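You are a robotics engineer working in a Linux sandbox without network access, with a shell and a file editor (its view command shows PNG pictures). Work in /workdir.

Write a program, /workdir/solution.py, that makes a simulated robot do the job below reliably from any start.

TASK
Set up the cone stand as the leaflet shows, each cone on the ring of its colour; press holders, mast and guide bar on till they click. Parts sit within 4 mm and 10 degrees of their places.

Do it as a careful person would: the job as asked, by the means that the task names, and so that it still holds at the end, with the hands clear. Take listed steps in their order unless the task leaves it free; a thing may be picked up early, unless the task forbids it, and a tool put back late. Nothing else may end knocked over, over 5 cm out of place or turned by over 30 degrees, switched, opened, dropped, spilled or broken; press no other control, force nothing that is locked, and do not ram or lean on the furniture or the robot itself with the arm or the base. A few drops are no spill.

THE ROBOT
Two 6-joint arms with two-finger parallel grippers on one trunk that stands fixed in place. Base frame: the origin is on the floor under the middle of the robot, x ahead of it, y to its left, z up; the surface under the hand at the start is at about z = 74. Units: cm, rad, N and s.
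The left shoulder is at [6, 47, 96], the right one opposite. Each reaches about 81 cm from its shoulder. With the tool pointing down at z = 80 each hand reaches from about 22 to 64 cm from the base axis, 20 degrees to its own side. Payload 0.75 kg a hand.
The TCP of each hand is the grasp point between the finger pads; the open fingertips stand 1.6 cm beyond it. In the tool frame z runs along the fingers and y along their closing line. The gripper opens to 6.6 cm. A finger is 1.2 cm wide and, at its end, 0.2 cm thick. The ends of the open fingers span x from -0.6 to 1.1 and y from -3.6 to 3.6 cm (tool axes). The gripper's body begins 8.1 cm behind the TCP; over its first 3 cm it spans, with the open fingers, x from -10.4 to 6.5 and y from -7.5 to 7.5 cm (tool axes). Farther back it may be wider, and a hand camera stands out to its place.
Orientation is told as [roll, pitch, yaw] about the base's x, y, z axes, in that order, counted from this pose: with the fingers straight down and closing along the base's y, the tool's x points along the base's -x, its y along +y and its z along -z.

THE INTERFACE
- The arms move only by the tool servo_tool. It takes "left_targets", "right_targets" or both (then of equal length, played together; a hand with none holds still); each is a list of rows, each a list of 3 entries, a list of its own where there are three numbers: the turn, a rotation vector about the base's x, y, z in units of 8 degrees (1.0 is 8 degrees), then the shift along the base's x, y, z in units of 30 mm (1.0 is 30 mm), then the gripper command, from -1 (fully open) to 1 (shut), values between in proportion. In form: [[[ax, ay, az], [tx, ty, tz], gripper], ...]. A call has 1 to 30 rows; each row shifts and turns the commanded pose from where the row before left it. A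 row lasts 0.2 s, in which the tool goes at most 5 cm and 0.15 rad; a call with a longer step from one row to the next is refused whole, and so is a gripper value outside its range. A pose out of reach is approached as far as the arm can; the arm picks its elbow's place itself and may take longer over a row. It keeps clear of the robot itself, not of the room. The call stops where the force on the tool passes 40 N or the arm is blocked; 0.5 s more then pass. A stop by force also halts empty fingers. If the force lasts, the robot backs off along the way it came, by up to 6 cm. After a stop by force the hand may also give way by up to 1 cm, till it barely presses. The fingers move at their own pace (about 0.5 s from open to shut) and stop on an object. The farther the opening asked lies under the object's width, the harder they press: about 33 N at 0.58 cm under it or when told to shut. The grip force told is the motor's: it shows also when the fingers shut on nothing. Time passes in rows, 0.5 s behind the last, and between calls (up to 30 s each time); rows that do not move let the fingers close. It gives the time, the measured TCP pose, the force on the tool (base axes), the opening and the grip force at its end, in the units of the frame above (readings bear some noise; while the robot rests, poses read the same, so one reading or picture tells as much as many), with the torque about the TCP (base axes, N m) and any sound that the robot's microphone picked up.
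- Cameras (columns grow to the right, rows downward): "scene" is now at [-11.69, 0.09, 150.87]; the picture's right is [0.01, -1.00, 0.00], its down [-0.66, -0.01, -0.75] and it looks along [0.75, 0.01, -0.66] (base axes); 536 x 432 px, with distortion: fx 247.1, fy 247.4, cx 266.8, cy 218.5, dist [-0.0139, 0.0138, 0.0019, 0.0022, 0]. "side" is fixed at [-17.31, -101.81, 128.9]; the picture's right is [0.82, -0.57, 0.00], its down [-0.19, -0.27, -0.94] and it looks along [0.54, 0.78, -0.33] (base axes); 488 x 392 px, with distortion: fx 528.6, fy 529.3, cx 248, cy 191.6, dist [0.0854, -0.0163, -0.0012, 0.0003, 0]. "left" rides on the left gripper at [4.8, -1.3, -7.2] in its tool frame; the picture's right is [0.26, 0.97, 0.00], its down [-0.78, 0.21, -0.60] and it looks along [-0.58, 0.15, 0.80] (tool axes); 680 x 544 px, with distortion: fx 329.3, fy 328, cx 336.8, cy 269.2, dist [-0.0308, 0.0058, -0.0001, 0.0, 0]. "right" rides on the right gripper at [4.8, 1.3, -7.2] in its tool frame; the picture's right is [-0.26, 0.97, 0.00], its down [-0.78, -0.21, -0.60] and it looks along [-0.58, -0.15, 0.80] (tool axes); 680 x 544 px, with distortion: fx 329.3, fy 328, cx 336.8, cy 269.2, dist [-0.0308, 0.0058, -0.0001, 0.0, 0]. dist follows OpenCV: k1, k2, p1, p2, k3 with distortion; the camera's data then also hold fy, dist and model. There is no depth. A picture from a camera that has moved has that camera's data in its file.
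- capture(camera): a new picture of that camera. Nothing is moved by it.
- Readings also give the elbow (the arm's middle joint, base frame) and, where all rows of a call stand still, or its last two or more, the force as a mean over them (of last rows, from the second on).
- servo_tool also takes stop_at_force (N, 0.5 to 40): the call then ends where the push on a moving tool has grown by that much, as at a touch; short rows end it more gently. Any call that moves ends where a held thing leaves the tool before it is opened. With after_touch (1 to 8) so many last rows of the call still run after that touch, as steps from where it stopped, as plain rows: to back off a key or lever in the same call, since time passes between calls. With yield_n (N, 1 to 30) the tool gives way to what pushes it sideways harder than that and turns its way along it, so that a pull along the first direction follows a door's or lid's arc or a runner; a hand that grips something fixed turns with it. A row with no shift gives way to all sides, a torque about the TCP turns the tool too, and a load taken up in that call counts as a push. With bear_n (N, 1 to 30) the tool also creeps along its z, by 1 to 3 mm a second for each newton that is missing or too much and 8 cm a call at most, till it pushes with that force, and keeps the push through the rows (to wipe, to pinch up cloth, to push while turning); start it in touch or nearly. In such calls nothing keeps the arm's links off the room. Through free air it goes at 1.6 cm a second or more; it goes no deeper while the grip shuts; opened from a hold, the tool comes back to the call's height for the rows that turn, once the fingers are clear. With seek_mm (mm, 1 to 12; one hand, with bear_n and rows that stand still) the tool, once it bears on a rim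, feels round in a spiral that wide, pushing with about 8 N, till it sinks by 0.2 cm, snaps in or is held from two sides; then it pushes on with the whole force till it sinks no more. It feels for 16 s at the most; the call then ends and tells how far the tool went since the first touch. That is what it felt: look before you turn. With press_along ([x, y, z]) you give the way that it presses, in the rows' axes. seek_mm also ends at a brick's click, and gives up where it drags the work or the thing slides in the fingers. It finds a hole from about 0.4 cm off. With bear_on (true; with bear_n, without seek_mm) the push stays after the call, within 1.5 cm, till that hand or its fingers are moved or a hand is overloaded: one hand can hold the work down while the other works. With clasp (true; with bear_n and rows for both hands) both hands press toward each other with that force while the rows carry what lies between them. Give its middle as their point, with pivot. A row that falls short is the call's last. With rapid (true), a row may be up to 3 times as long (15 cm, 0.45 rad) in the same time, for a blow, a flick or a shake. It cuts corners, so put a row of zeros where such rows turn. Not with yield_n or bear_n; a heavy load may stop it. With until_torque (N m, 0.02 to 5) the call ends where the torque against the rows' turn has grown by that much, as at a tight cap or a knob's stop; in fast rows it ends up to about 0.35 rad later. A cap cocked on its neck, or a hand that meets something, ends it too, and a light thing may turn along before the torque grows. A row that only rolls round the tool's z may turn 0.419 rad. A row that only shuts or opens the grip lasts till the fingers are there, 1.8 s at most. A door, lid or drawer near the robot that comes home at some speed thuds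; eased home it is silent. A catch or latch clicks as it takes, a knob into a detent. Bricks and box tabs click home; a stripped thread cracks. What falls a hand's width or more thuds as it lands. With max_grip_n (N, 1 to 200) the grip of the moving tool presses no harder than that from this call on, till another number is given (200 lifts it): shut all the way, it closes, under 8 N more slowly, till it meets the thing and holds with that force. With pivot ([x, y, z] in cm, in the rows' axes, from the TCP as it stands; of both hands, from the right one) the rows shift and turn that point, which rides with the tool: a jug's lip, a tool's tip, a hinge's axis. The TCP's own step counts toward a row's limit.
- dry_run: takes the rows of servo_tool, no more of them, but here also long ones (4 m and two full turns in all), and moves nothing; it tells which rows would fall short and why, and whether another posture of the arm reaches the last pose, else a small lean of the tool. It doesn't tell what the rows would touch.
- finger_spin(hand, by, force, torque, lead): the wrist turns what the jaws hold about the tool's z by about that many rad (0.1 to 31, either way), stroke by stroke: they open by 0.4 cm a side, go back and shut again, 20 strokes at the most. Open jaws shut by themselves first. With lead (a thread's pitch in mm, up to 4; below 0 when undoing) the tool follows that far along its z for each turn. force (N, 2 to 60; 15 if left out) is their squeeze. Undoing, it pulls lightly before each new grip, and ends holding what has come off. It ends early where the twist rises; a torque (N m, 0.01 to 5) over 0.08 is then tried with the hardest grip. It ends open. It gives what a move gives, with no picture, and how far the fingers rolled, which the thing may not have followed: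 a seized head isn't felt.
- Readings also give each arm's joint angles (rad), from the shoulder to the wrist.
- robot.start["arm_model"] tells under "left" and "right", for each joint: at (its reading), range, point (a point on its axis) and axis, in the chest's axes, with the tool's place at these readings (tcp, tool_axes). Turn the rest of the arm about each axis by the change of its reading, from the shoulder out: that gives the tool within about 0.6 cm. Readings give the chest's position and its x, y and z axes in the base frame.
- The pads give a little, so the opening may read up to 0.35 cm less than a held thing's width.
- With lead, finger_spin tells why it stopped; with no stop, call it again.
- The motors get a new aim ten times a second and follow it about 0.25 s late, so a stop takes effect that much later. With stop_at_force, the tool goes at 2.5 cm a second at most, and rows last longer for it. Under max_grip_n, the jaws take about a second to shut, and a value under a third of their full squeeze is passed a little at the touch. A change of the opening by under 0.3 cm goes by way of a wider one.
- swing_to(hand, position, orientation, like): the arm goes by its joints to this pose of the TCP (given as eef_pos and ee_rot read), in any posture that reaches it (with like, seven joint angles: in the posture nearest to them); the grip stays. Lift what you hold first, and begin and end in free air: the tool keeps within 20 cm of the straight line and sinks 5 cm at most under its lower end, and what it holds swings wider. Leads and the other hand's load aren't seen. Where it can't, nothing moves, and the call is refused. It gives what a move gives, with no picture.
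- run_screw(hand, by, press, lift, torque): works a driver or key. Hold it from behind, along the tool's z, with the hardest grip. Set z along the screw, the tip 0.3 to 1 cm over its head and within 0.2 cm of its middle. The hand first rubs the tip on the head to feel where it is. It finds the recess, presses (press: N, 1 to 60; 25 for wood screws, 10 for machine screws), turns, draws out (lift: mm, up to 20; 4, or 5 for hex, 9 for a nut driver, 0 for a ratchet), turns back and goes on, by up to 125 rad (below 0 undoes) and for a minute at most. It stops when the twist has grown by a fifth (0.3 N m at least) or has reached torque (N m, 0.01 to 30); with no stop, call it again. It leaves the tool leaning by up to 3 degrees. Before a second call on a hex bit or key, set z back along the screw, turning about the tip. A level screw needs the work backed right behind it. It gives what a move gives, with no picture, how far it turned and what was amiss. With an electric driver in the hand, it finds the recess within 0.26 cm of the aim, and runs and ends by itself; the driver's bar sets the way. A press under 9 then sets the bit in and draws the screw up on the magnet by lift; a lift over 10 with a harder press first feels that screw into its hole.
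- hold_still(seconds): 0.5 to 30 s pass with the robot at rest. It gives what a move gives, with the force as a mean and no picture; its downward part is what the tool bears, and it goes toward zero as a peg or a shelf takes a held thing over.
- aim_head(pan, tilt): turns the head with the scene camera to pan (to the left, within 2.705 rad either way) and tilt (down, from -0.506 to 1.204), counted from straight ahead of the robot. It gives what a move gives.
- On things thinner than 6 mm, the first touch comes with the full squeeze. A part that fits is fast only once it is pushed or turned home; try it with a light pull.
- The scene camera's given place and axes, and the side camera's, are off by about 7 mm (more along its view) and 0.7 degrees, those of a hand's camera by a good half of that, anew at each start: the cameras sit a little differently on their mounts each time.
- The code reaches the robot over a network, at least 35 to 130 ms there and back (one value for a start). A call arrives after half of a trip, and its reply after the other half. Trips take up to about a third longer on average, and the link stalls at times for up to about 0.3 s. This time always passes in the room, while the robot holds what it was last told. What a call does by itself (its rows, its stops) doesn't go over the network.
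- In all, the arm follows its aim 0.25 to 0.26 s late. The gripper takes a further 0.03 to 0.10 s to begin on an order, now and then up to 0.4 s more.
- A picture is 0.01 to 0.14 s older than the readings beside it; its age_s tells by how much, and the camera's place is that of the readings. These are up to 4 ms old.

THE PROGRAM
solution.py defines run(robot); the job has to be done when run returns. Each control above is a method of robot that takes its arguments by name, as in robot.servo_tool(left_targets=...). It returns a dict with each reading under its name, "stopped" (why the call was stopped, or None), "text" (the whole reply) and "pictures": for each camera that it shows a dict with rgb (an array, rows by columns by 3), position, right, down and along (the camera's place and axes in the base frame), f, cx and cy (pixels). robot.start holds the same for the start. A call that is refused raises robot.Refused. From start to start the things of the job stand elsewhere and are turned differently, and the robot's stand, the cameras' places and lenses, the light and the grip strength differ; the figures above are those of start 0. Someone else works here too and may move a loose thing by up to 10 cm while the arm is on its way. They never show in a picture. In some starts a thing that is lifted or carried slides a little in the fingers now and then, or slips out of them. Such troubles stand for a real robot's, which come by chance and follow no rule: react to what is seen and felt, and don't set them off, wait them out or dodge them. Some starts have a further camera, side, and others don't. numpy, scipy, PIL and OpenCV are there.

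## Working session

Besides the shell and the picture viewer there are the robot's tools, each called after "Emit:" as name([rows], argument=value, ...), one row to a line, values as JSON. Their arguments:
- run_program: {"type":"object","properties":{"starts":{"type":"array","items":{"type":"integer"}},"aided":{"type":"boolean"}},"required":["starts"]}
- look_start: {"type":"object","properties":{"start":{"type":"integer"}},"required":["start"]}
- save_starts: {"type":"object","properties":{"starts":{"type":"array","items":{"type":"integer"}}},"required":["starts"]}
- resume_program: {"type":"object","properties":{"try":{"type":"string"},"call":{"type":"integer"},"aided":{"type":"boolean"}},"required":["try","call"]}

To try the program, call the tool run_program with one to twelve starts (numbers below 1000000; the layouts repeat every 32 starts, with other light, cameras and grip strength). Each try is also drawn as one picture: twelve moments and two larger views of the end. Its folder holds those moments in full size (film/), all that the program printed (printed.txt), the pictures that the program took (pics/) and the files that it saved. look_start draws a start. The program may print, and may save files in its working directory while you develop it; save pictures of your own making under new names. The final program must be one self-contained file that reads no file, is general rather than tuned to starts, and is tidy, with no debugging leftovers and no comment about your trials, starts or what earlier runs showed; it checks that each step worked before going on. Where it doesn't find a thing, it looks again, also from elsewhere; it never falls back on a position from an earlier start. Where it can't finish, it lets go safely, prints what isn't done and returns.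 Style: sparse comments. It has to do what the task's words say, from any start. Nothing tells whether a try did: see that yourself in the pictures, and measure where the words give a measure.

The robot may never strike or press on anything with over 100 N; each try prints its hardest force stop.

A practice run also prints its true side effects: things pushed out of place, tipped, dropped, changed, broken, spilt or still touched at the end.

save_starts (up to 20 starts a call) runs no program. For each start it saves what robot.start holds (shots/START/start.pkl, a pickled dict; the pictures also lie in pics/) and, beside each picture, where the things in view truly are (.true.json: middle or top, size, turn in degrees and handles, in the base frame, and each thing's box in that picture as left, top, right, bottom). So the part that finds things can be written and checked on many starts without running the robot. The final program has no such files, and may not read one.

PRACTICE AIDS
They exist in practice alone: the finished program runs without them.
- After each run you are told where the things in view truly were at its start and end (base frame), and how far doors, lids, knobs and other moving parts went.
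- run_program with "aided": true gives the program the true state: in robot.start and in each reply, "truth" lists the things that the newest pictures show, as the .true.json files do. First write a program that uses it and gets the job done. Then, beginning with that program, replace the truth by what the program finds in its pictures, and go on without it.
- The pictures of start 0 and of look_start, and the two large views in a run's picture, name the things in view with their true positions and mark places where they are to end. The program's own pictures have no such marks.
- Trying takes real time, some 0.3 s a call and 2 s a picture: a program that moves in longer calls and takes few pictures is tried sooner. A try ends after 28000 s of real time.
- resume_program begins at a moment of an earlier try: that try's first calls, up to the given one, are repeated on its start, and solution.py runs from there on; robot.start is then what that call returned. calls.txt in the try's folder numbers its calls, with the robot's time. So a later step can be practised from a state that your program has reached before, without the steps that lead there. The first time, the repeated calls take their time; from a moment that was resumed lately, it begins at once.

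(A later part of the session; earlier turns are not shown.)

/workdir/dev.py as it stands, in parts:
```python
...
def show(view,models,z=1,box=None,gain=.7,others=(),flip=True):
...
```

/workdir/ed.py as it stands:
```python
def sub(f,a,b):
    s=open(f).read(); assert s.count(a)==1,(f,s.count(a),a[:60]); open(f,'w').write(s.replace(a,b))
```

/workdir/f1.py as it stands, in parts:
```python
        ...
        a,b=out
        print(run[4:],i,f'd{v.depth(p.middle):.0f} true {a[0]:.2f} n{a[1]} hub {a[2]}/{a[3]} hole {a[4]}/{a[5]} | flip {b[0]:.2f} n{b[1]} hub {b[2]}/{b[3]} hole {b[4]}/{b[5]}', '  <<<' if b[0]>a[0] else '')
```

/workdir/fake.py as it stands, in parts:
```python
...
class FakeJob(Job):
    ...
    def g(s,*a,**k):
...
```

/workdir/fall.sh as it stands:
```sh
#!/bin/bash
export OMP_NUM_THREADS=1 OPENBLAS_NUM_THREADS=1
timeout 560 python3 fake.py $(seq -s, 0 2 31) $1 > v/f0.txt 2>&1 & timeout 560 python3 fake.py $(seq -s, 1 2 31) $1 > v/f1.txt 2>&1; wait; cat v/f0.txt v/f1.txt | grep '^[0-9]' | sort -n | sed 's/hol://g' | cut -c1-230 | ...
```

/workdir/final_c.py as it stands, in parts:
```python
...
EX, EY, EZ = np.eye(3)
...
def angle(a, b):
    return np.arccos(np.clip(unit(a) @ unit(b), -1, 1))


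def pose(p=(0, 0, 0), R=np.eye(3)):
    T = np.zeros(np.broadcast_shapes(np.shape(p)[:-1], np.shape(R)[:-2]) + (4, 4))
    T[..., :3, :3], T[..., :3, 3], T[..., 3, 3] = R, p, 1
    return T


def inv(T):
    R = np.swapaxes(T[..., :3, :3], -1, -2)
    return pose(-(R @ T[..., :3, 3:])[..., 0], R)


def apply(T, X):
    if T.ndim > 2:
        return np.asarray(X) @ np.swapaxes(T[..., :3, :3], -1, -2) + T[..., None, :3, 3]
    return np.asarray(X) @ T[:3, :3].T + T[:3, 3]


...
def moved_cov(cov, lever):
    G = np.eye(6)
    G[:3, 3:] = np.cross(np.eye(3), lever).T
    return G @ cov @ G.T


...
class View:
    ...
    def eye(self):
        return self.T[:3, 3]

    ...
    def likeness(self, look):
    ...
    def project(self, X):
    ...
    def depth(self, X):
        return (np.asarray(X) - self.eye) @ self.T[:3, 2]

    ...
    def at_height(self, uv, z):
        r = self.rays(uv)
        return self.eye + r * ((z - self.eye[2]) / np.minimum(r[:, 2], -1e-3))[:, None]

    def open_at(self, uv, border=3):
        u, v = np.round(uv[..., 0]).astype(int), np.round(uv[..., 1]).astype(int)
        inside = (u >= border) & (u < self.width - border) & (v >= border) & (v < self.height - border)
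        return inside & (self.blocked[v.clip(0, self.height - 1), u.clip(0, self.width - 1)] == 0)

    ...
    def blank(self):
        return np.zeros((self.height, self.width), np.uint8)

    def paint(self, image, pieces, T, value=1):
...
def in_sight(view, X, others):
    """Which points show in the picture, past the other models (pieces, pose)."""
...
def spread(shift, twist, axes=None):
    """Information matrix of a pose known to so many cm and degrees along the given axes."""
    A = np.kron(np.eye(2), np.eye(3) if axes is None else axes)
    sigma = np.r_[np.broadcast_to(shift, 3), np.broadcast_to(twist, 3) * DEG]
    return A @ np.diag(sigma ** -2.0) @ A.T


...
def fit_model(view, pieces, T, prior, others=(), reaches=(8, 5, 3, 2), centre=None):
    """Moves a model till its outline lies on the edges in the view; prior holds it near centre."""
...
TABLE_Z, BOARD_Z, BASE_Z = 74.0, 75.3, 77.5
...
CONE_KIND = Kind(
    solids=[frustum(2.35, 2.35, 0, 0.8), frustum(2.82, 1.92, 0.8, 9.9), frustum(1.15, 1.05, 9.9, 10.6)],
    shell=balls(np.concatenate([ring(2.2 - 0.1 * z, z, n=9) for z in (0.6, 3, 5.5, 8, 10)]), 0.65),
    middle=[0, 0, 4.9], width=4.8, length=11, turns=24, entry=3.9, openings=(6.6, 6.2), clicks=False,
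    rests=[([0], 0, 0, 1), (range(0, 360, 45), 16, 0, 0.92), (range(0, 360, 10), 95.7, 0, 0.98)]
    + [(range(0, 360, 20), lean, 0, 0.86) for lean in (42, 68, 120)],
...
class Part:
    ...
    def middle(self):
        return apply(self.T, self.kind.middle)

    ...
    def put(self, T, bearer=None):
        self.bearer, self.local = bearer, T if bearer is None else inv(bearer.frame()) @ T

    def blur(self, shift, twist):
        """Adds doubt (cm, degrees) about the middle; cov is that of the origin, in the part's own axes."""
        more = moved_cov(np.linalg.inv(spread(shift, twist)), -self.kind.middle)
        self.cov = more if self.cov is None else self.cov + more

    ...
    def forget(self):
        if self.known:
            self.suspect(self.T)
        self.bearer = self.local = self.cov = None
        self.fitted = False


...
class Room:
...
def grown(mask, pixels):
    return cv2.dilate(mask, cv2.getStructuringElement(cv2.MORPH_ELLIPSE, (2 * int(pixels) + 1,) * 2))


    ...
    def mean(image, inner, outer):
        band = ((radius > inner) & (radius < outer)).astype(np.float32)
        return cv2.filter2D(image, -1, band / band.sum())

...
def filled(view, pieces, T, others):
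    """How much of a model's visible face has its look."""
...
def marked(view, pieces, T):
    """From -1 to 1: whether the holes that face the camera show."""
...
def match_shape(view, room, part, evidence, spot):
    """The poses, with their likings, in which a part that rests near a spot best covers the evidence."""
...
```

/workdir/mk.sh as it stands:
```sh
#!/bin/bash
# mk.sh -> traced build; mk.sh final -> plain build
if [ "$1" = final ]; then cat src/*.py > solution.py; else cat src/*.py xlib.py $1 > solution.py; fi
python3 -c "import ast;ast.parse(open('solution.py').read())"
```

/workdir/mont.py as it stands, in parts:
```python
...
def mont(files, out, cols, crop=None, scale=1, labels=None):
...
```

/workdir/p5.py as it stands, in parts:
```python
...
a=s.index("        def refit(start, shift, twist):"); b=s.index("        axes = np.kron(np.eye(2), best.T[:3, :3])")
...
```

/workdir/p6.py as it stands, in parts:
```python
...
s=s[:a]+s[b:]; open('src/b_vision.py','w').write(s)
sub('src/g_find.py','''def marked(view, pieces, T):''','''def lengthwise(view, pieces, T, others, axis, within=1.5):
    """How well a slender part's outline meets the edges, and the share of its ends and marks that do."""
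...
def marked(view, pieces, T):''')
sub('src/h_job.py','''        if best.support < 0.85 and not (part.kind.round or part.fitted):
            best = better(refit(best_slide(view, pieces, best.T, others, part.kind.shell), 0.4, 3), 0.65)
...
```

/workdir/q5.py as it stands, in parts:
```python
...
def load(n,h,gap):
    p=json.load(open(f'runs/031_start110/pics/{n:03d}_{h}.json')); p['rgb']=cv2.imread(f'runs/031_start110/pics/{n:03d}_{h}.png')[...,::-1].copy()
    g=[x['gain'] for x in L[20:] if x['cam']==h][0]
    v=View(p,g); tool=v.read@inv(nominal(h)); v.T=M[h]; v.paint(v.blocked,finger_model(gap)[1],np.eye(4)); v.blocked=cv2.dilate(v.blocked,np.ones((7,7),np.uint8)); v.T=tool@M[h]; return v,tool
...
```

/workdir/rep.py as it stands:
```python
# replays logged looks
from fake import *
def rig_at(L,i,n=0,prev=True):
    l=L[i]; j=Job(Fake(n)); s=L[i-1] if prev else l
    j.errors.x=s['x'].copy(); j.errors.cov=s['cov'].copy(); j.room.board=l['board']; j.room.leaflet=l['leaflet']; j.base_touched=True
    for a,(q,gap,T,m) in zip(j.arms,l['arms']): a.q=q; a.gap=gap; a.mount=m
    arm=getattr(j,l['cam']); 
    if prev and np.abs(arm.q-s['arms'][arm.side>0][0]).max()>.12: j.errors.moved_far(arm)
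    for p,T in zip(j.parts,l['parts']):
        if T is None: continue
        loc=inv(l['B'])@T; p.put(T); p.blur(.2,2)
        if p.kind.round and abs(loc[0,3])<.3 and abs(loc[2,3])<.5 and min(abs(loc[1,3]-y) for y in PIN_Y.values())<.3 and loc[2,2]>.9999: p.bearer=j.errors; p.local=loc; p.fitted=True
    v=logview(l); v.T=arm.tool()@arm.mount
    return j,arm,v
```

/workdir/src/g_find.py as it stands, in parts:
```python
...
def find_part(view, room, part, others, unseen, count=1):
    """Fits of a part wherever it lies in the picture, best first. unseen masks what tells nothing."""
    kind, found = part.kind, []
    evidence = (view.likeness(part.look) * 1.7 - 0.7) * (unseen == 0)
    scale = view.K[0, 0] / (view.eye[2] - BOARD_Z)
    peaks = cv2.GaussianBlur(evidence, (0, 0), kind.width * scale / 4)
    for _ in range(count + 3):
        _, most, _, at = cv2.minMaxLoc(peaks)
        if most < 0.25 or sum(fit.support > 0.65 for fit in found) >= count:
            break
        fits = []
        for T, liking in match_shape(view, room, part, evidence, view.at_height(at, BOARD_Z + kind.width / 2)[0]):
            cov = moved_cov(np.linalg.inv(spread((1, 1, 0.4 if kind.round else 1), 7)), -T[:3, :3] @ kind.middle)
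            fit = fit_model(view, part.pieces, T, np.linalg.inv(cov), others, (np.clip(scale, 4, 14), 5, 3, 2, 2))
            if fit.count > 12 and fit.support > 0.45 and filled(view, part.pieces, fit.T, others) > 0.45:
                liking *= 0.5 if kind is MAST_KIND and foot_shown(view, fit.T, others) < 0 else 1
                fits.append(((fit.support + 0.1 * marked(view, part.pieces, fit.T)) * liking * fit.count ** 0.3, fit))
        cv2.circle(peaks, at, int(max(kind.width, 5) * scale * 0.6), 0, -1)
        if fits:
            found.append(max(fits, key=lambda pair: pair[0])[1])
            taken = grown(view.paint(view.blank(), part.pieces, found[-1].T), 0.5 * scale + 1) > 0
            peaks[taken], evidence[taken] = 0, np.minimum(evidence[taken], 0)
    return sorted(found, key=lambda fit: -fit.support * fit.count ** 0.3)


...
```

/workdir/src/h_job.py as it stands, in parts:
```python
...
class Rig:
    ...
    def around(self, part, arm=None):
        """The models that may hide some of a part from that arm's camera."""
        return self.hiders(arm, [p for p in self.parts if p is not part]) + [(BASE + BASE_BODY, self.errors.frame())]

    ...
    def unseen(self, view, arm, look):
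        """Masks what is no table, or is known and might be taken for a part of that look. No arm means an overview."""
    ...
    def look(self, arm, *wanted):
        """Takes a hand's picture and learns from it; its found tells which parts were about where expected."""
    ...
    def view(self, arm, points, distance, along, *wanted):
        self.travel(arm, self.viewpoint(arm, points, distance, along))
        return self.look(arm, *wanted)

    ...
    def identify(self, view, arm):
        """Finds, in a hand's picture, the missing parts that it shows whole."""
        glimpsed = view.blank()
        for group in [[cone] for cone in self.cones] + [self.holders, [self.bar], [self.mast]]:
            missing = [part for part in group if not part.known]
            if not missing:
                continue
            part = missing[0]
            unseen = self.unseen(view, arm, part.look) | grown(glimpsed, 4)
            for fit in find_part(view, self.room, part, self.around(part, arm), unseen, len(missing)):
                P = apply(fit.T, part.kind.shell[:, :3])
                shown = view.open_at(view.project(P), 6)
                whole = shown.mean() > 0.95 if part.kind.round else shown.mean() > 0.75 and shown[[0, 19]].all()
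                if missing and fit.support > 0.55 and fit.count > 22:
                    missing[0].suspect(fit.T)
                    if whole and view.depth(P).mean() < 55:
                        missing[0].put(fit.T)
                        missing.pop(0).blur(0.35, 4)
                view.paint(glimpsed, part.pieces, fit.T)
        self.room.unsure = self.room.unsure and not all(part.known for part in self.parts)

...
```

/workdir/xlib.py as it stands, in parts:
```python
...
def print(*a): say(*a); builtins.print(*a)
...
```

View /workdir/v/a.png

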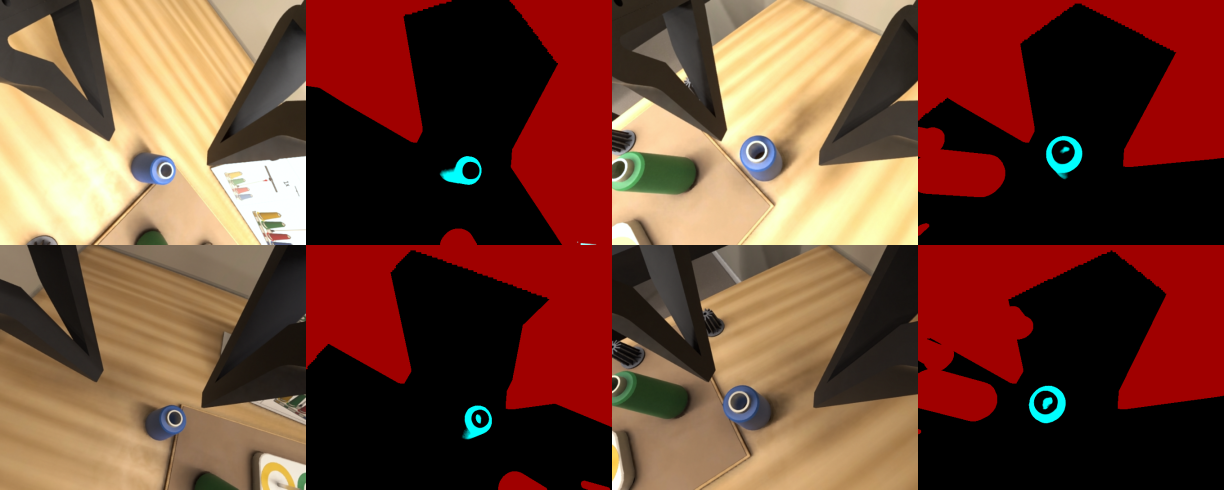

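```bash
cd /workdir && cat rp8.py | cut -c1-240; cat dev.py | head -40 | cut -c1-200; grep -n "def cone_model" -A12 src/c_models.py
```

```text
# forgets loose round parts in logged looks and lets identify find them again; usage: glob stride
from rep import *
from collections import Counter
C=Counter(); t0=time.time(); n=0
for d in sorted(sum((glob.glob(f'runs/{g}*/log.pkl') for g in sys.argv[1].split(',')),[])):
    run=d.split('/')[1]; L=log(run); out=[]
    for i,l in enumerate(L):
        if l['tool'] is None or l.get('board') is None or not l['truth'] or l['gap']<6: continue
        tr=[t for t in l['truth'] if 'holder' in t['name'] or 'overlock' in t['name']]
        lying=[t for t in tr if t['tilt']>35 and t['centre'][2]<82]
        if not (lying and i%int(sys.argv[2])==0 or i<8 and i%2): continue
        j,arm,v=rig_at(L,i,0,False); n+=1
        old=[p for p in j.holders+j.cones if p.loose and p.middle[2]<83 or not p.known]
        for p in old: p.forget()
        for p in (j.mast,j.bar):
            if not p.known: p.put(pose([0,200,0])); p.blur(1,1)
        j.identify(v,arm)
        for p in old:
            if not p.known: continue
            name,mid=('holder',2.1) if p in j.holders else ('overlock',5.3); c=apply(p.T,[0,0,mid])
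            ts=[t for t in tr if name in t['name']]
            t=min(ts,key=lambda t:np.linalg.norm(c-t['centre'])) if ts else None
            e=np.linalg.norm(c-t['centre']) if t else 99; tilt=np.degrees(angle(p.T[:3,2],EZ))
            wrong=e>2.5 or abs(tilt-t['tilt'])>14
            C[name,'lying' if t and e<4 and t['tilt']>60 else 'up','wrong' if wrong else 'ok']+=1
            if wrong: out.append(f"{i}{name[0]}({e:.1f},{tilt:.0f}/{t and t['tilt']})")
    print(run,' '.join(out),flush=True)
print(n,'looks',f'{time.time()-t0:.0f}s'); [print(k,C[k]) for k in sorted(C)]
import pickle, json, glob, sys, time
from mont import mont
for f in sorted(glob.glob('/workdir/'+__import__('os').environ.get('SRC','src')+'/*.py')): exec(compile(open(f).read(),f,'exec'))
np.set_printoptions(precision=2,suppress=True,linewidth=170)
def things(s):
    T={}
    for c in ['scene','left','right','side']:
        for t in json.load(open(f'/workdir/shots/{s}/pics/000_{c}.true.json'))['things']: T[(t['name'],tuple(t['centre']))]=t
    return list(T.values())
def start(s): return pickle.load(open(f'/workdir/shots/{s}/start.pkl','rb'))
def rdT(rd,h): return pose(rd[h+'_eef_pos'],Rotation.from_euler('xyz',rd[h+'_ee_rot']).as_matrix()@np.diag([-1.,1,-1]))
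def show(view,models,z=1,box=None,gain=.7,others=(),flip=True):
    im=(255*(view.rgb[...,::-1].clip(0,255)/255.)**gain).astype(np.uint8)
    if box is not None and len(box)==3:
        c=view.project(np.array(box[0],float)); w,h=box[1:]; x0=int(np.clip(c[0]-w/2,0,view.width-w)); y0=int(np.clip(c[1]-h/2,0,view.height-h)); box=(x0,y0,x0+w,y0+h)
    x0,y0,x1,y1=box or (0,0,view.width,view.height)
    im=cv2.resize(im[y0:y1,x0:x1],None,fx=z,fy=z,interpolation=cv2.INTER_CUBIC)
    for pieces,T in models:
        X,N,K=outline(view,pieces,T,others)
        if not len(X): continue
        uv=view.project(apply(T,X)); off,q=find_edges(view,pieces,K,uv,N,2)
        for u,o,qq in zip(uv,off,q):
            cv2.circle(im,tuple(np.round(((u-[x0,y0]+.5)*z-.5)*16).astype(int)),16,(0,255,0) if qq>.15 and abs(o)<1.2 else (255,0,255),-1,cv2.LINE_AA,4)
    return cv2.rotate(im,cv2.ROTATE_180) if flip else im
def logview(l):
    v=View(l['pic'],l.get('gain',1.))
    if l['tool'] is None: v.T=l['T']; return v
    v.T=inv(l['tool'])@l['T']; v.paint(v.blocked,finger_model(l['gap'])[1],np.eye(4)); v.blocked=cv2.dilate(v.blocked,np.ones((7,7))); v.T=l['T']; return v
MODELS=[HOLDER]*4+[cone_model(c) for c in COLOURS]+[MAST,BAR]
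def logshow(l,z=1,box=None,gain=.65):
    return show(logview(l),[(BASE,l['B'])]+[(m,T) for m,T in zip(MODELS,l['parts']) if T is not None],z,box,gain,flip=l['tool'] is not None)
def log(run):
    L=pickle.load(open(sorted(glob.glob(f'/workdir/runs/{run}*/log.pkl'),key=len)[0],'rb'))
    for l in L:
        if 'pic' in l and l['pic']['rgb'].ndim<3: l['pic']['rgb']=cv2.imdecode(l['pic']['rgb'],1)
    return L
105:def cone_model(colour):
106-    return [Piece(lathe((2.63, 0.81), (2.79, 1.1), (1.94, 9.6), (1.68, 9.9), n=48), colour),
107-            Piece(lathe((2.345, 0), (2.255, 0.81)), "grey", weight=0.7),
108-            Piece(lathe((1.14, 9.9), (1.05, 10.6)), "grey", weight=0.7),
109-            Piece(ring(0.83, 10.6), "darker", facing=EZ),
110-            Piece(ring(2.045), "darker", facing=-EZ, weight=0.5)]
111-
112-
113-def finger_model(gap):
114-    """The pieces that the hand camera is aligned by, and those that hide things from it."""
115-    tip = block((-0.198, 0.782), (0, 0.204), [1.59])
116-    root = np.array([[-2.58, 0.653, -5], [1.606, 1.972, -2.5], [1.606, 0.41, -2.5]])
117-    seam = (0.96 * root + 0.04 * root.mean(0))[:, None] + 0.1 * np.r_[np.eye(3), -np.eye(3)]
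```

```bash
cd /workdir && cat > rp9.py <<'E'
# forgets all loose cones in logged looks; counts those in plain view that identify finds again. usage: globs half
from rep import *
from collections import Counter
C=Counter(); t0=time.time(); half=int(sys.argv[2]); miss=[]; cols=[]
for d in sorted(sum((glob.glob(f'runs/{g}*/log.pkl') for g in sys.argv[1].split(',')),[]))[half::2]:
    run=d.split('/')[1]; L=log(run)
    for i,l in enumerate(L):
        if l['tool'] is None or l.get('board') is None or not l['truth'] or l['gap']<6.4: continue
        tr=[t for t in l['truth'] if 'overlock' in t['name']]
        j,arm,v=rig_at(L,i,0,False); ref={}
        for k,p in enumerate(j.cones):
            if p.fitted: continue
            for m in L[i:i+12]:
                T=m['parts'][4+k]
                if T is not None and T[2,3]<80 and any(np.linalg.norm(apply(T,[0,0,5.3])-t['centre'])<2 for t in tr): ref[p]=T; break
        if any(p.known and not p.fitted and p.middle[2]>83 for p in j.parts[:8]): continue
        for p,T in ref.items(): p.put(T); p.blur(.2,2)
        plain={}
        for p,T in ref.items():
            P=apply(T,p.kind.shell[:,:3]); plain[p]=v.depth(P).min()>5 and v.depth(P).mean()<45 and v.open_at(v.project(P),10).all() and in_sight(v,P,j.around(p,arm)).mean()>.9
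        old=[p for p in j.cones if not p.fitted]
        for p in old: p.forget()
        for p in j.holders+[j.mast,j.bar]:
            if not p.known: p.put(pose([0,200,0])); p.blur(1,1)
        j.identify(v,arm)
        for p in old:
            if p.known:
                c=apply(p.T,[0,0,5.3]); t=min(tr,key=lambda t:np.linalg.norm(c-t['centre'])) if tr else None
                e=np.linalg.norm(c-t['centre']) if t else 99; tilt=np.degrees(angle(p.T[:3,2],EZ))
                wrong=e>2.8 or abs(tilt-t['tilt'])>14
                C[p.look,'WRONG' if wrong else 'ok' if plain.get(p) else 'extra']+=1
                if wrong: miss.append(f'W {run}:{i}{p.look[0]}({e:.1f},{tilt:.0f}/{t and t["tilt"]})')
            elif plain.get(p): C[p.look,'missed']+=1; miss.append(f'{run}:{i}{p.look[0]}')
print(f'{time.time()-t0:.0f}s',dict(sorted(C.items()))); print(' '.join(miss).replace('_start','_'))
E
cat > rp9.sh <<'E'
#!/bin/bash
export OMP_NUM_THREADS=1 OPENBLAS_NUM_THREADS=1
for h in 0 1; do timeout 570 python3 rp9.py $1 $h > v/r$h.txt 2>&1 & done; wait; cat v/r0.txt v/r1.txt | tr -d "'" | tail -8 | cut -c1-1100
E
chmod +x rp9.sh; ./rp9.sh 033,038,040
```

```text
158s {(blue, WRONG): 1, (blue, extra): 8, (blue, missed): 9, (blue, ok): 18, (green, extra): 13, (green, missed): 3, (green, ok): 25, (red, extra): 6, (red, ok): 22, (yellow, extra): 1, (yellow, missed): 6, (yellow, ok): 31}
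033_132:27b 033_132:42b W 033_136:9b(0.8,16/0) 033_136:48y 033_140:55b 033_140:57b 033_140:59b 033_142:33g 038_196:27g 038_196:27b 038_196:42b 038_200:31b 038_200:49y 038_206:9b 038_206:44y 040_28:3y 040_28:6y 040_28:8y 040_67:4g
164s {(blue, extra): 12, (blue, missed): 1, (blue, ok): 18, (green, WRONG): 1, (green, extra): 6, (green, missed): 1, (green, ok): 25, (red, WRONG): 1, (red, extra): 4, (red, missed): 1, (red, ok): 28, (yellow, extra): 13, (yellow, missed): 3, (yellow, ok): 30}
033_135:50y 033_139:10b 033_141:9r 038_194:18y 038_198:39y W 038_209:6g(3.3,1/0) W 040_186:2r(2.2,17/0) 040_35:4g
```

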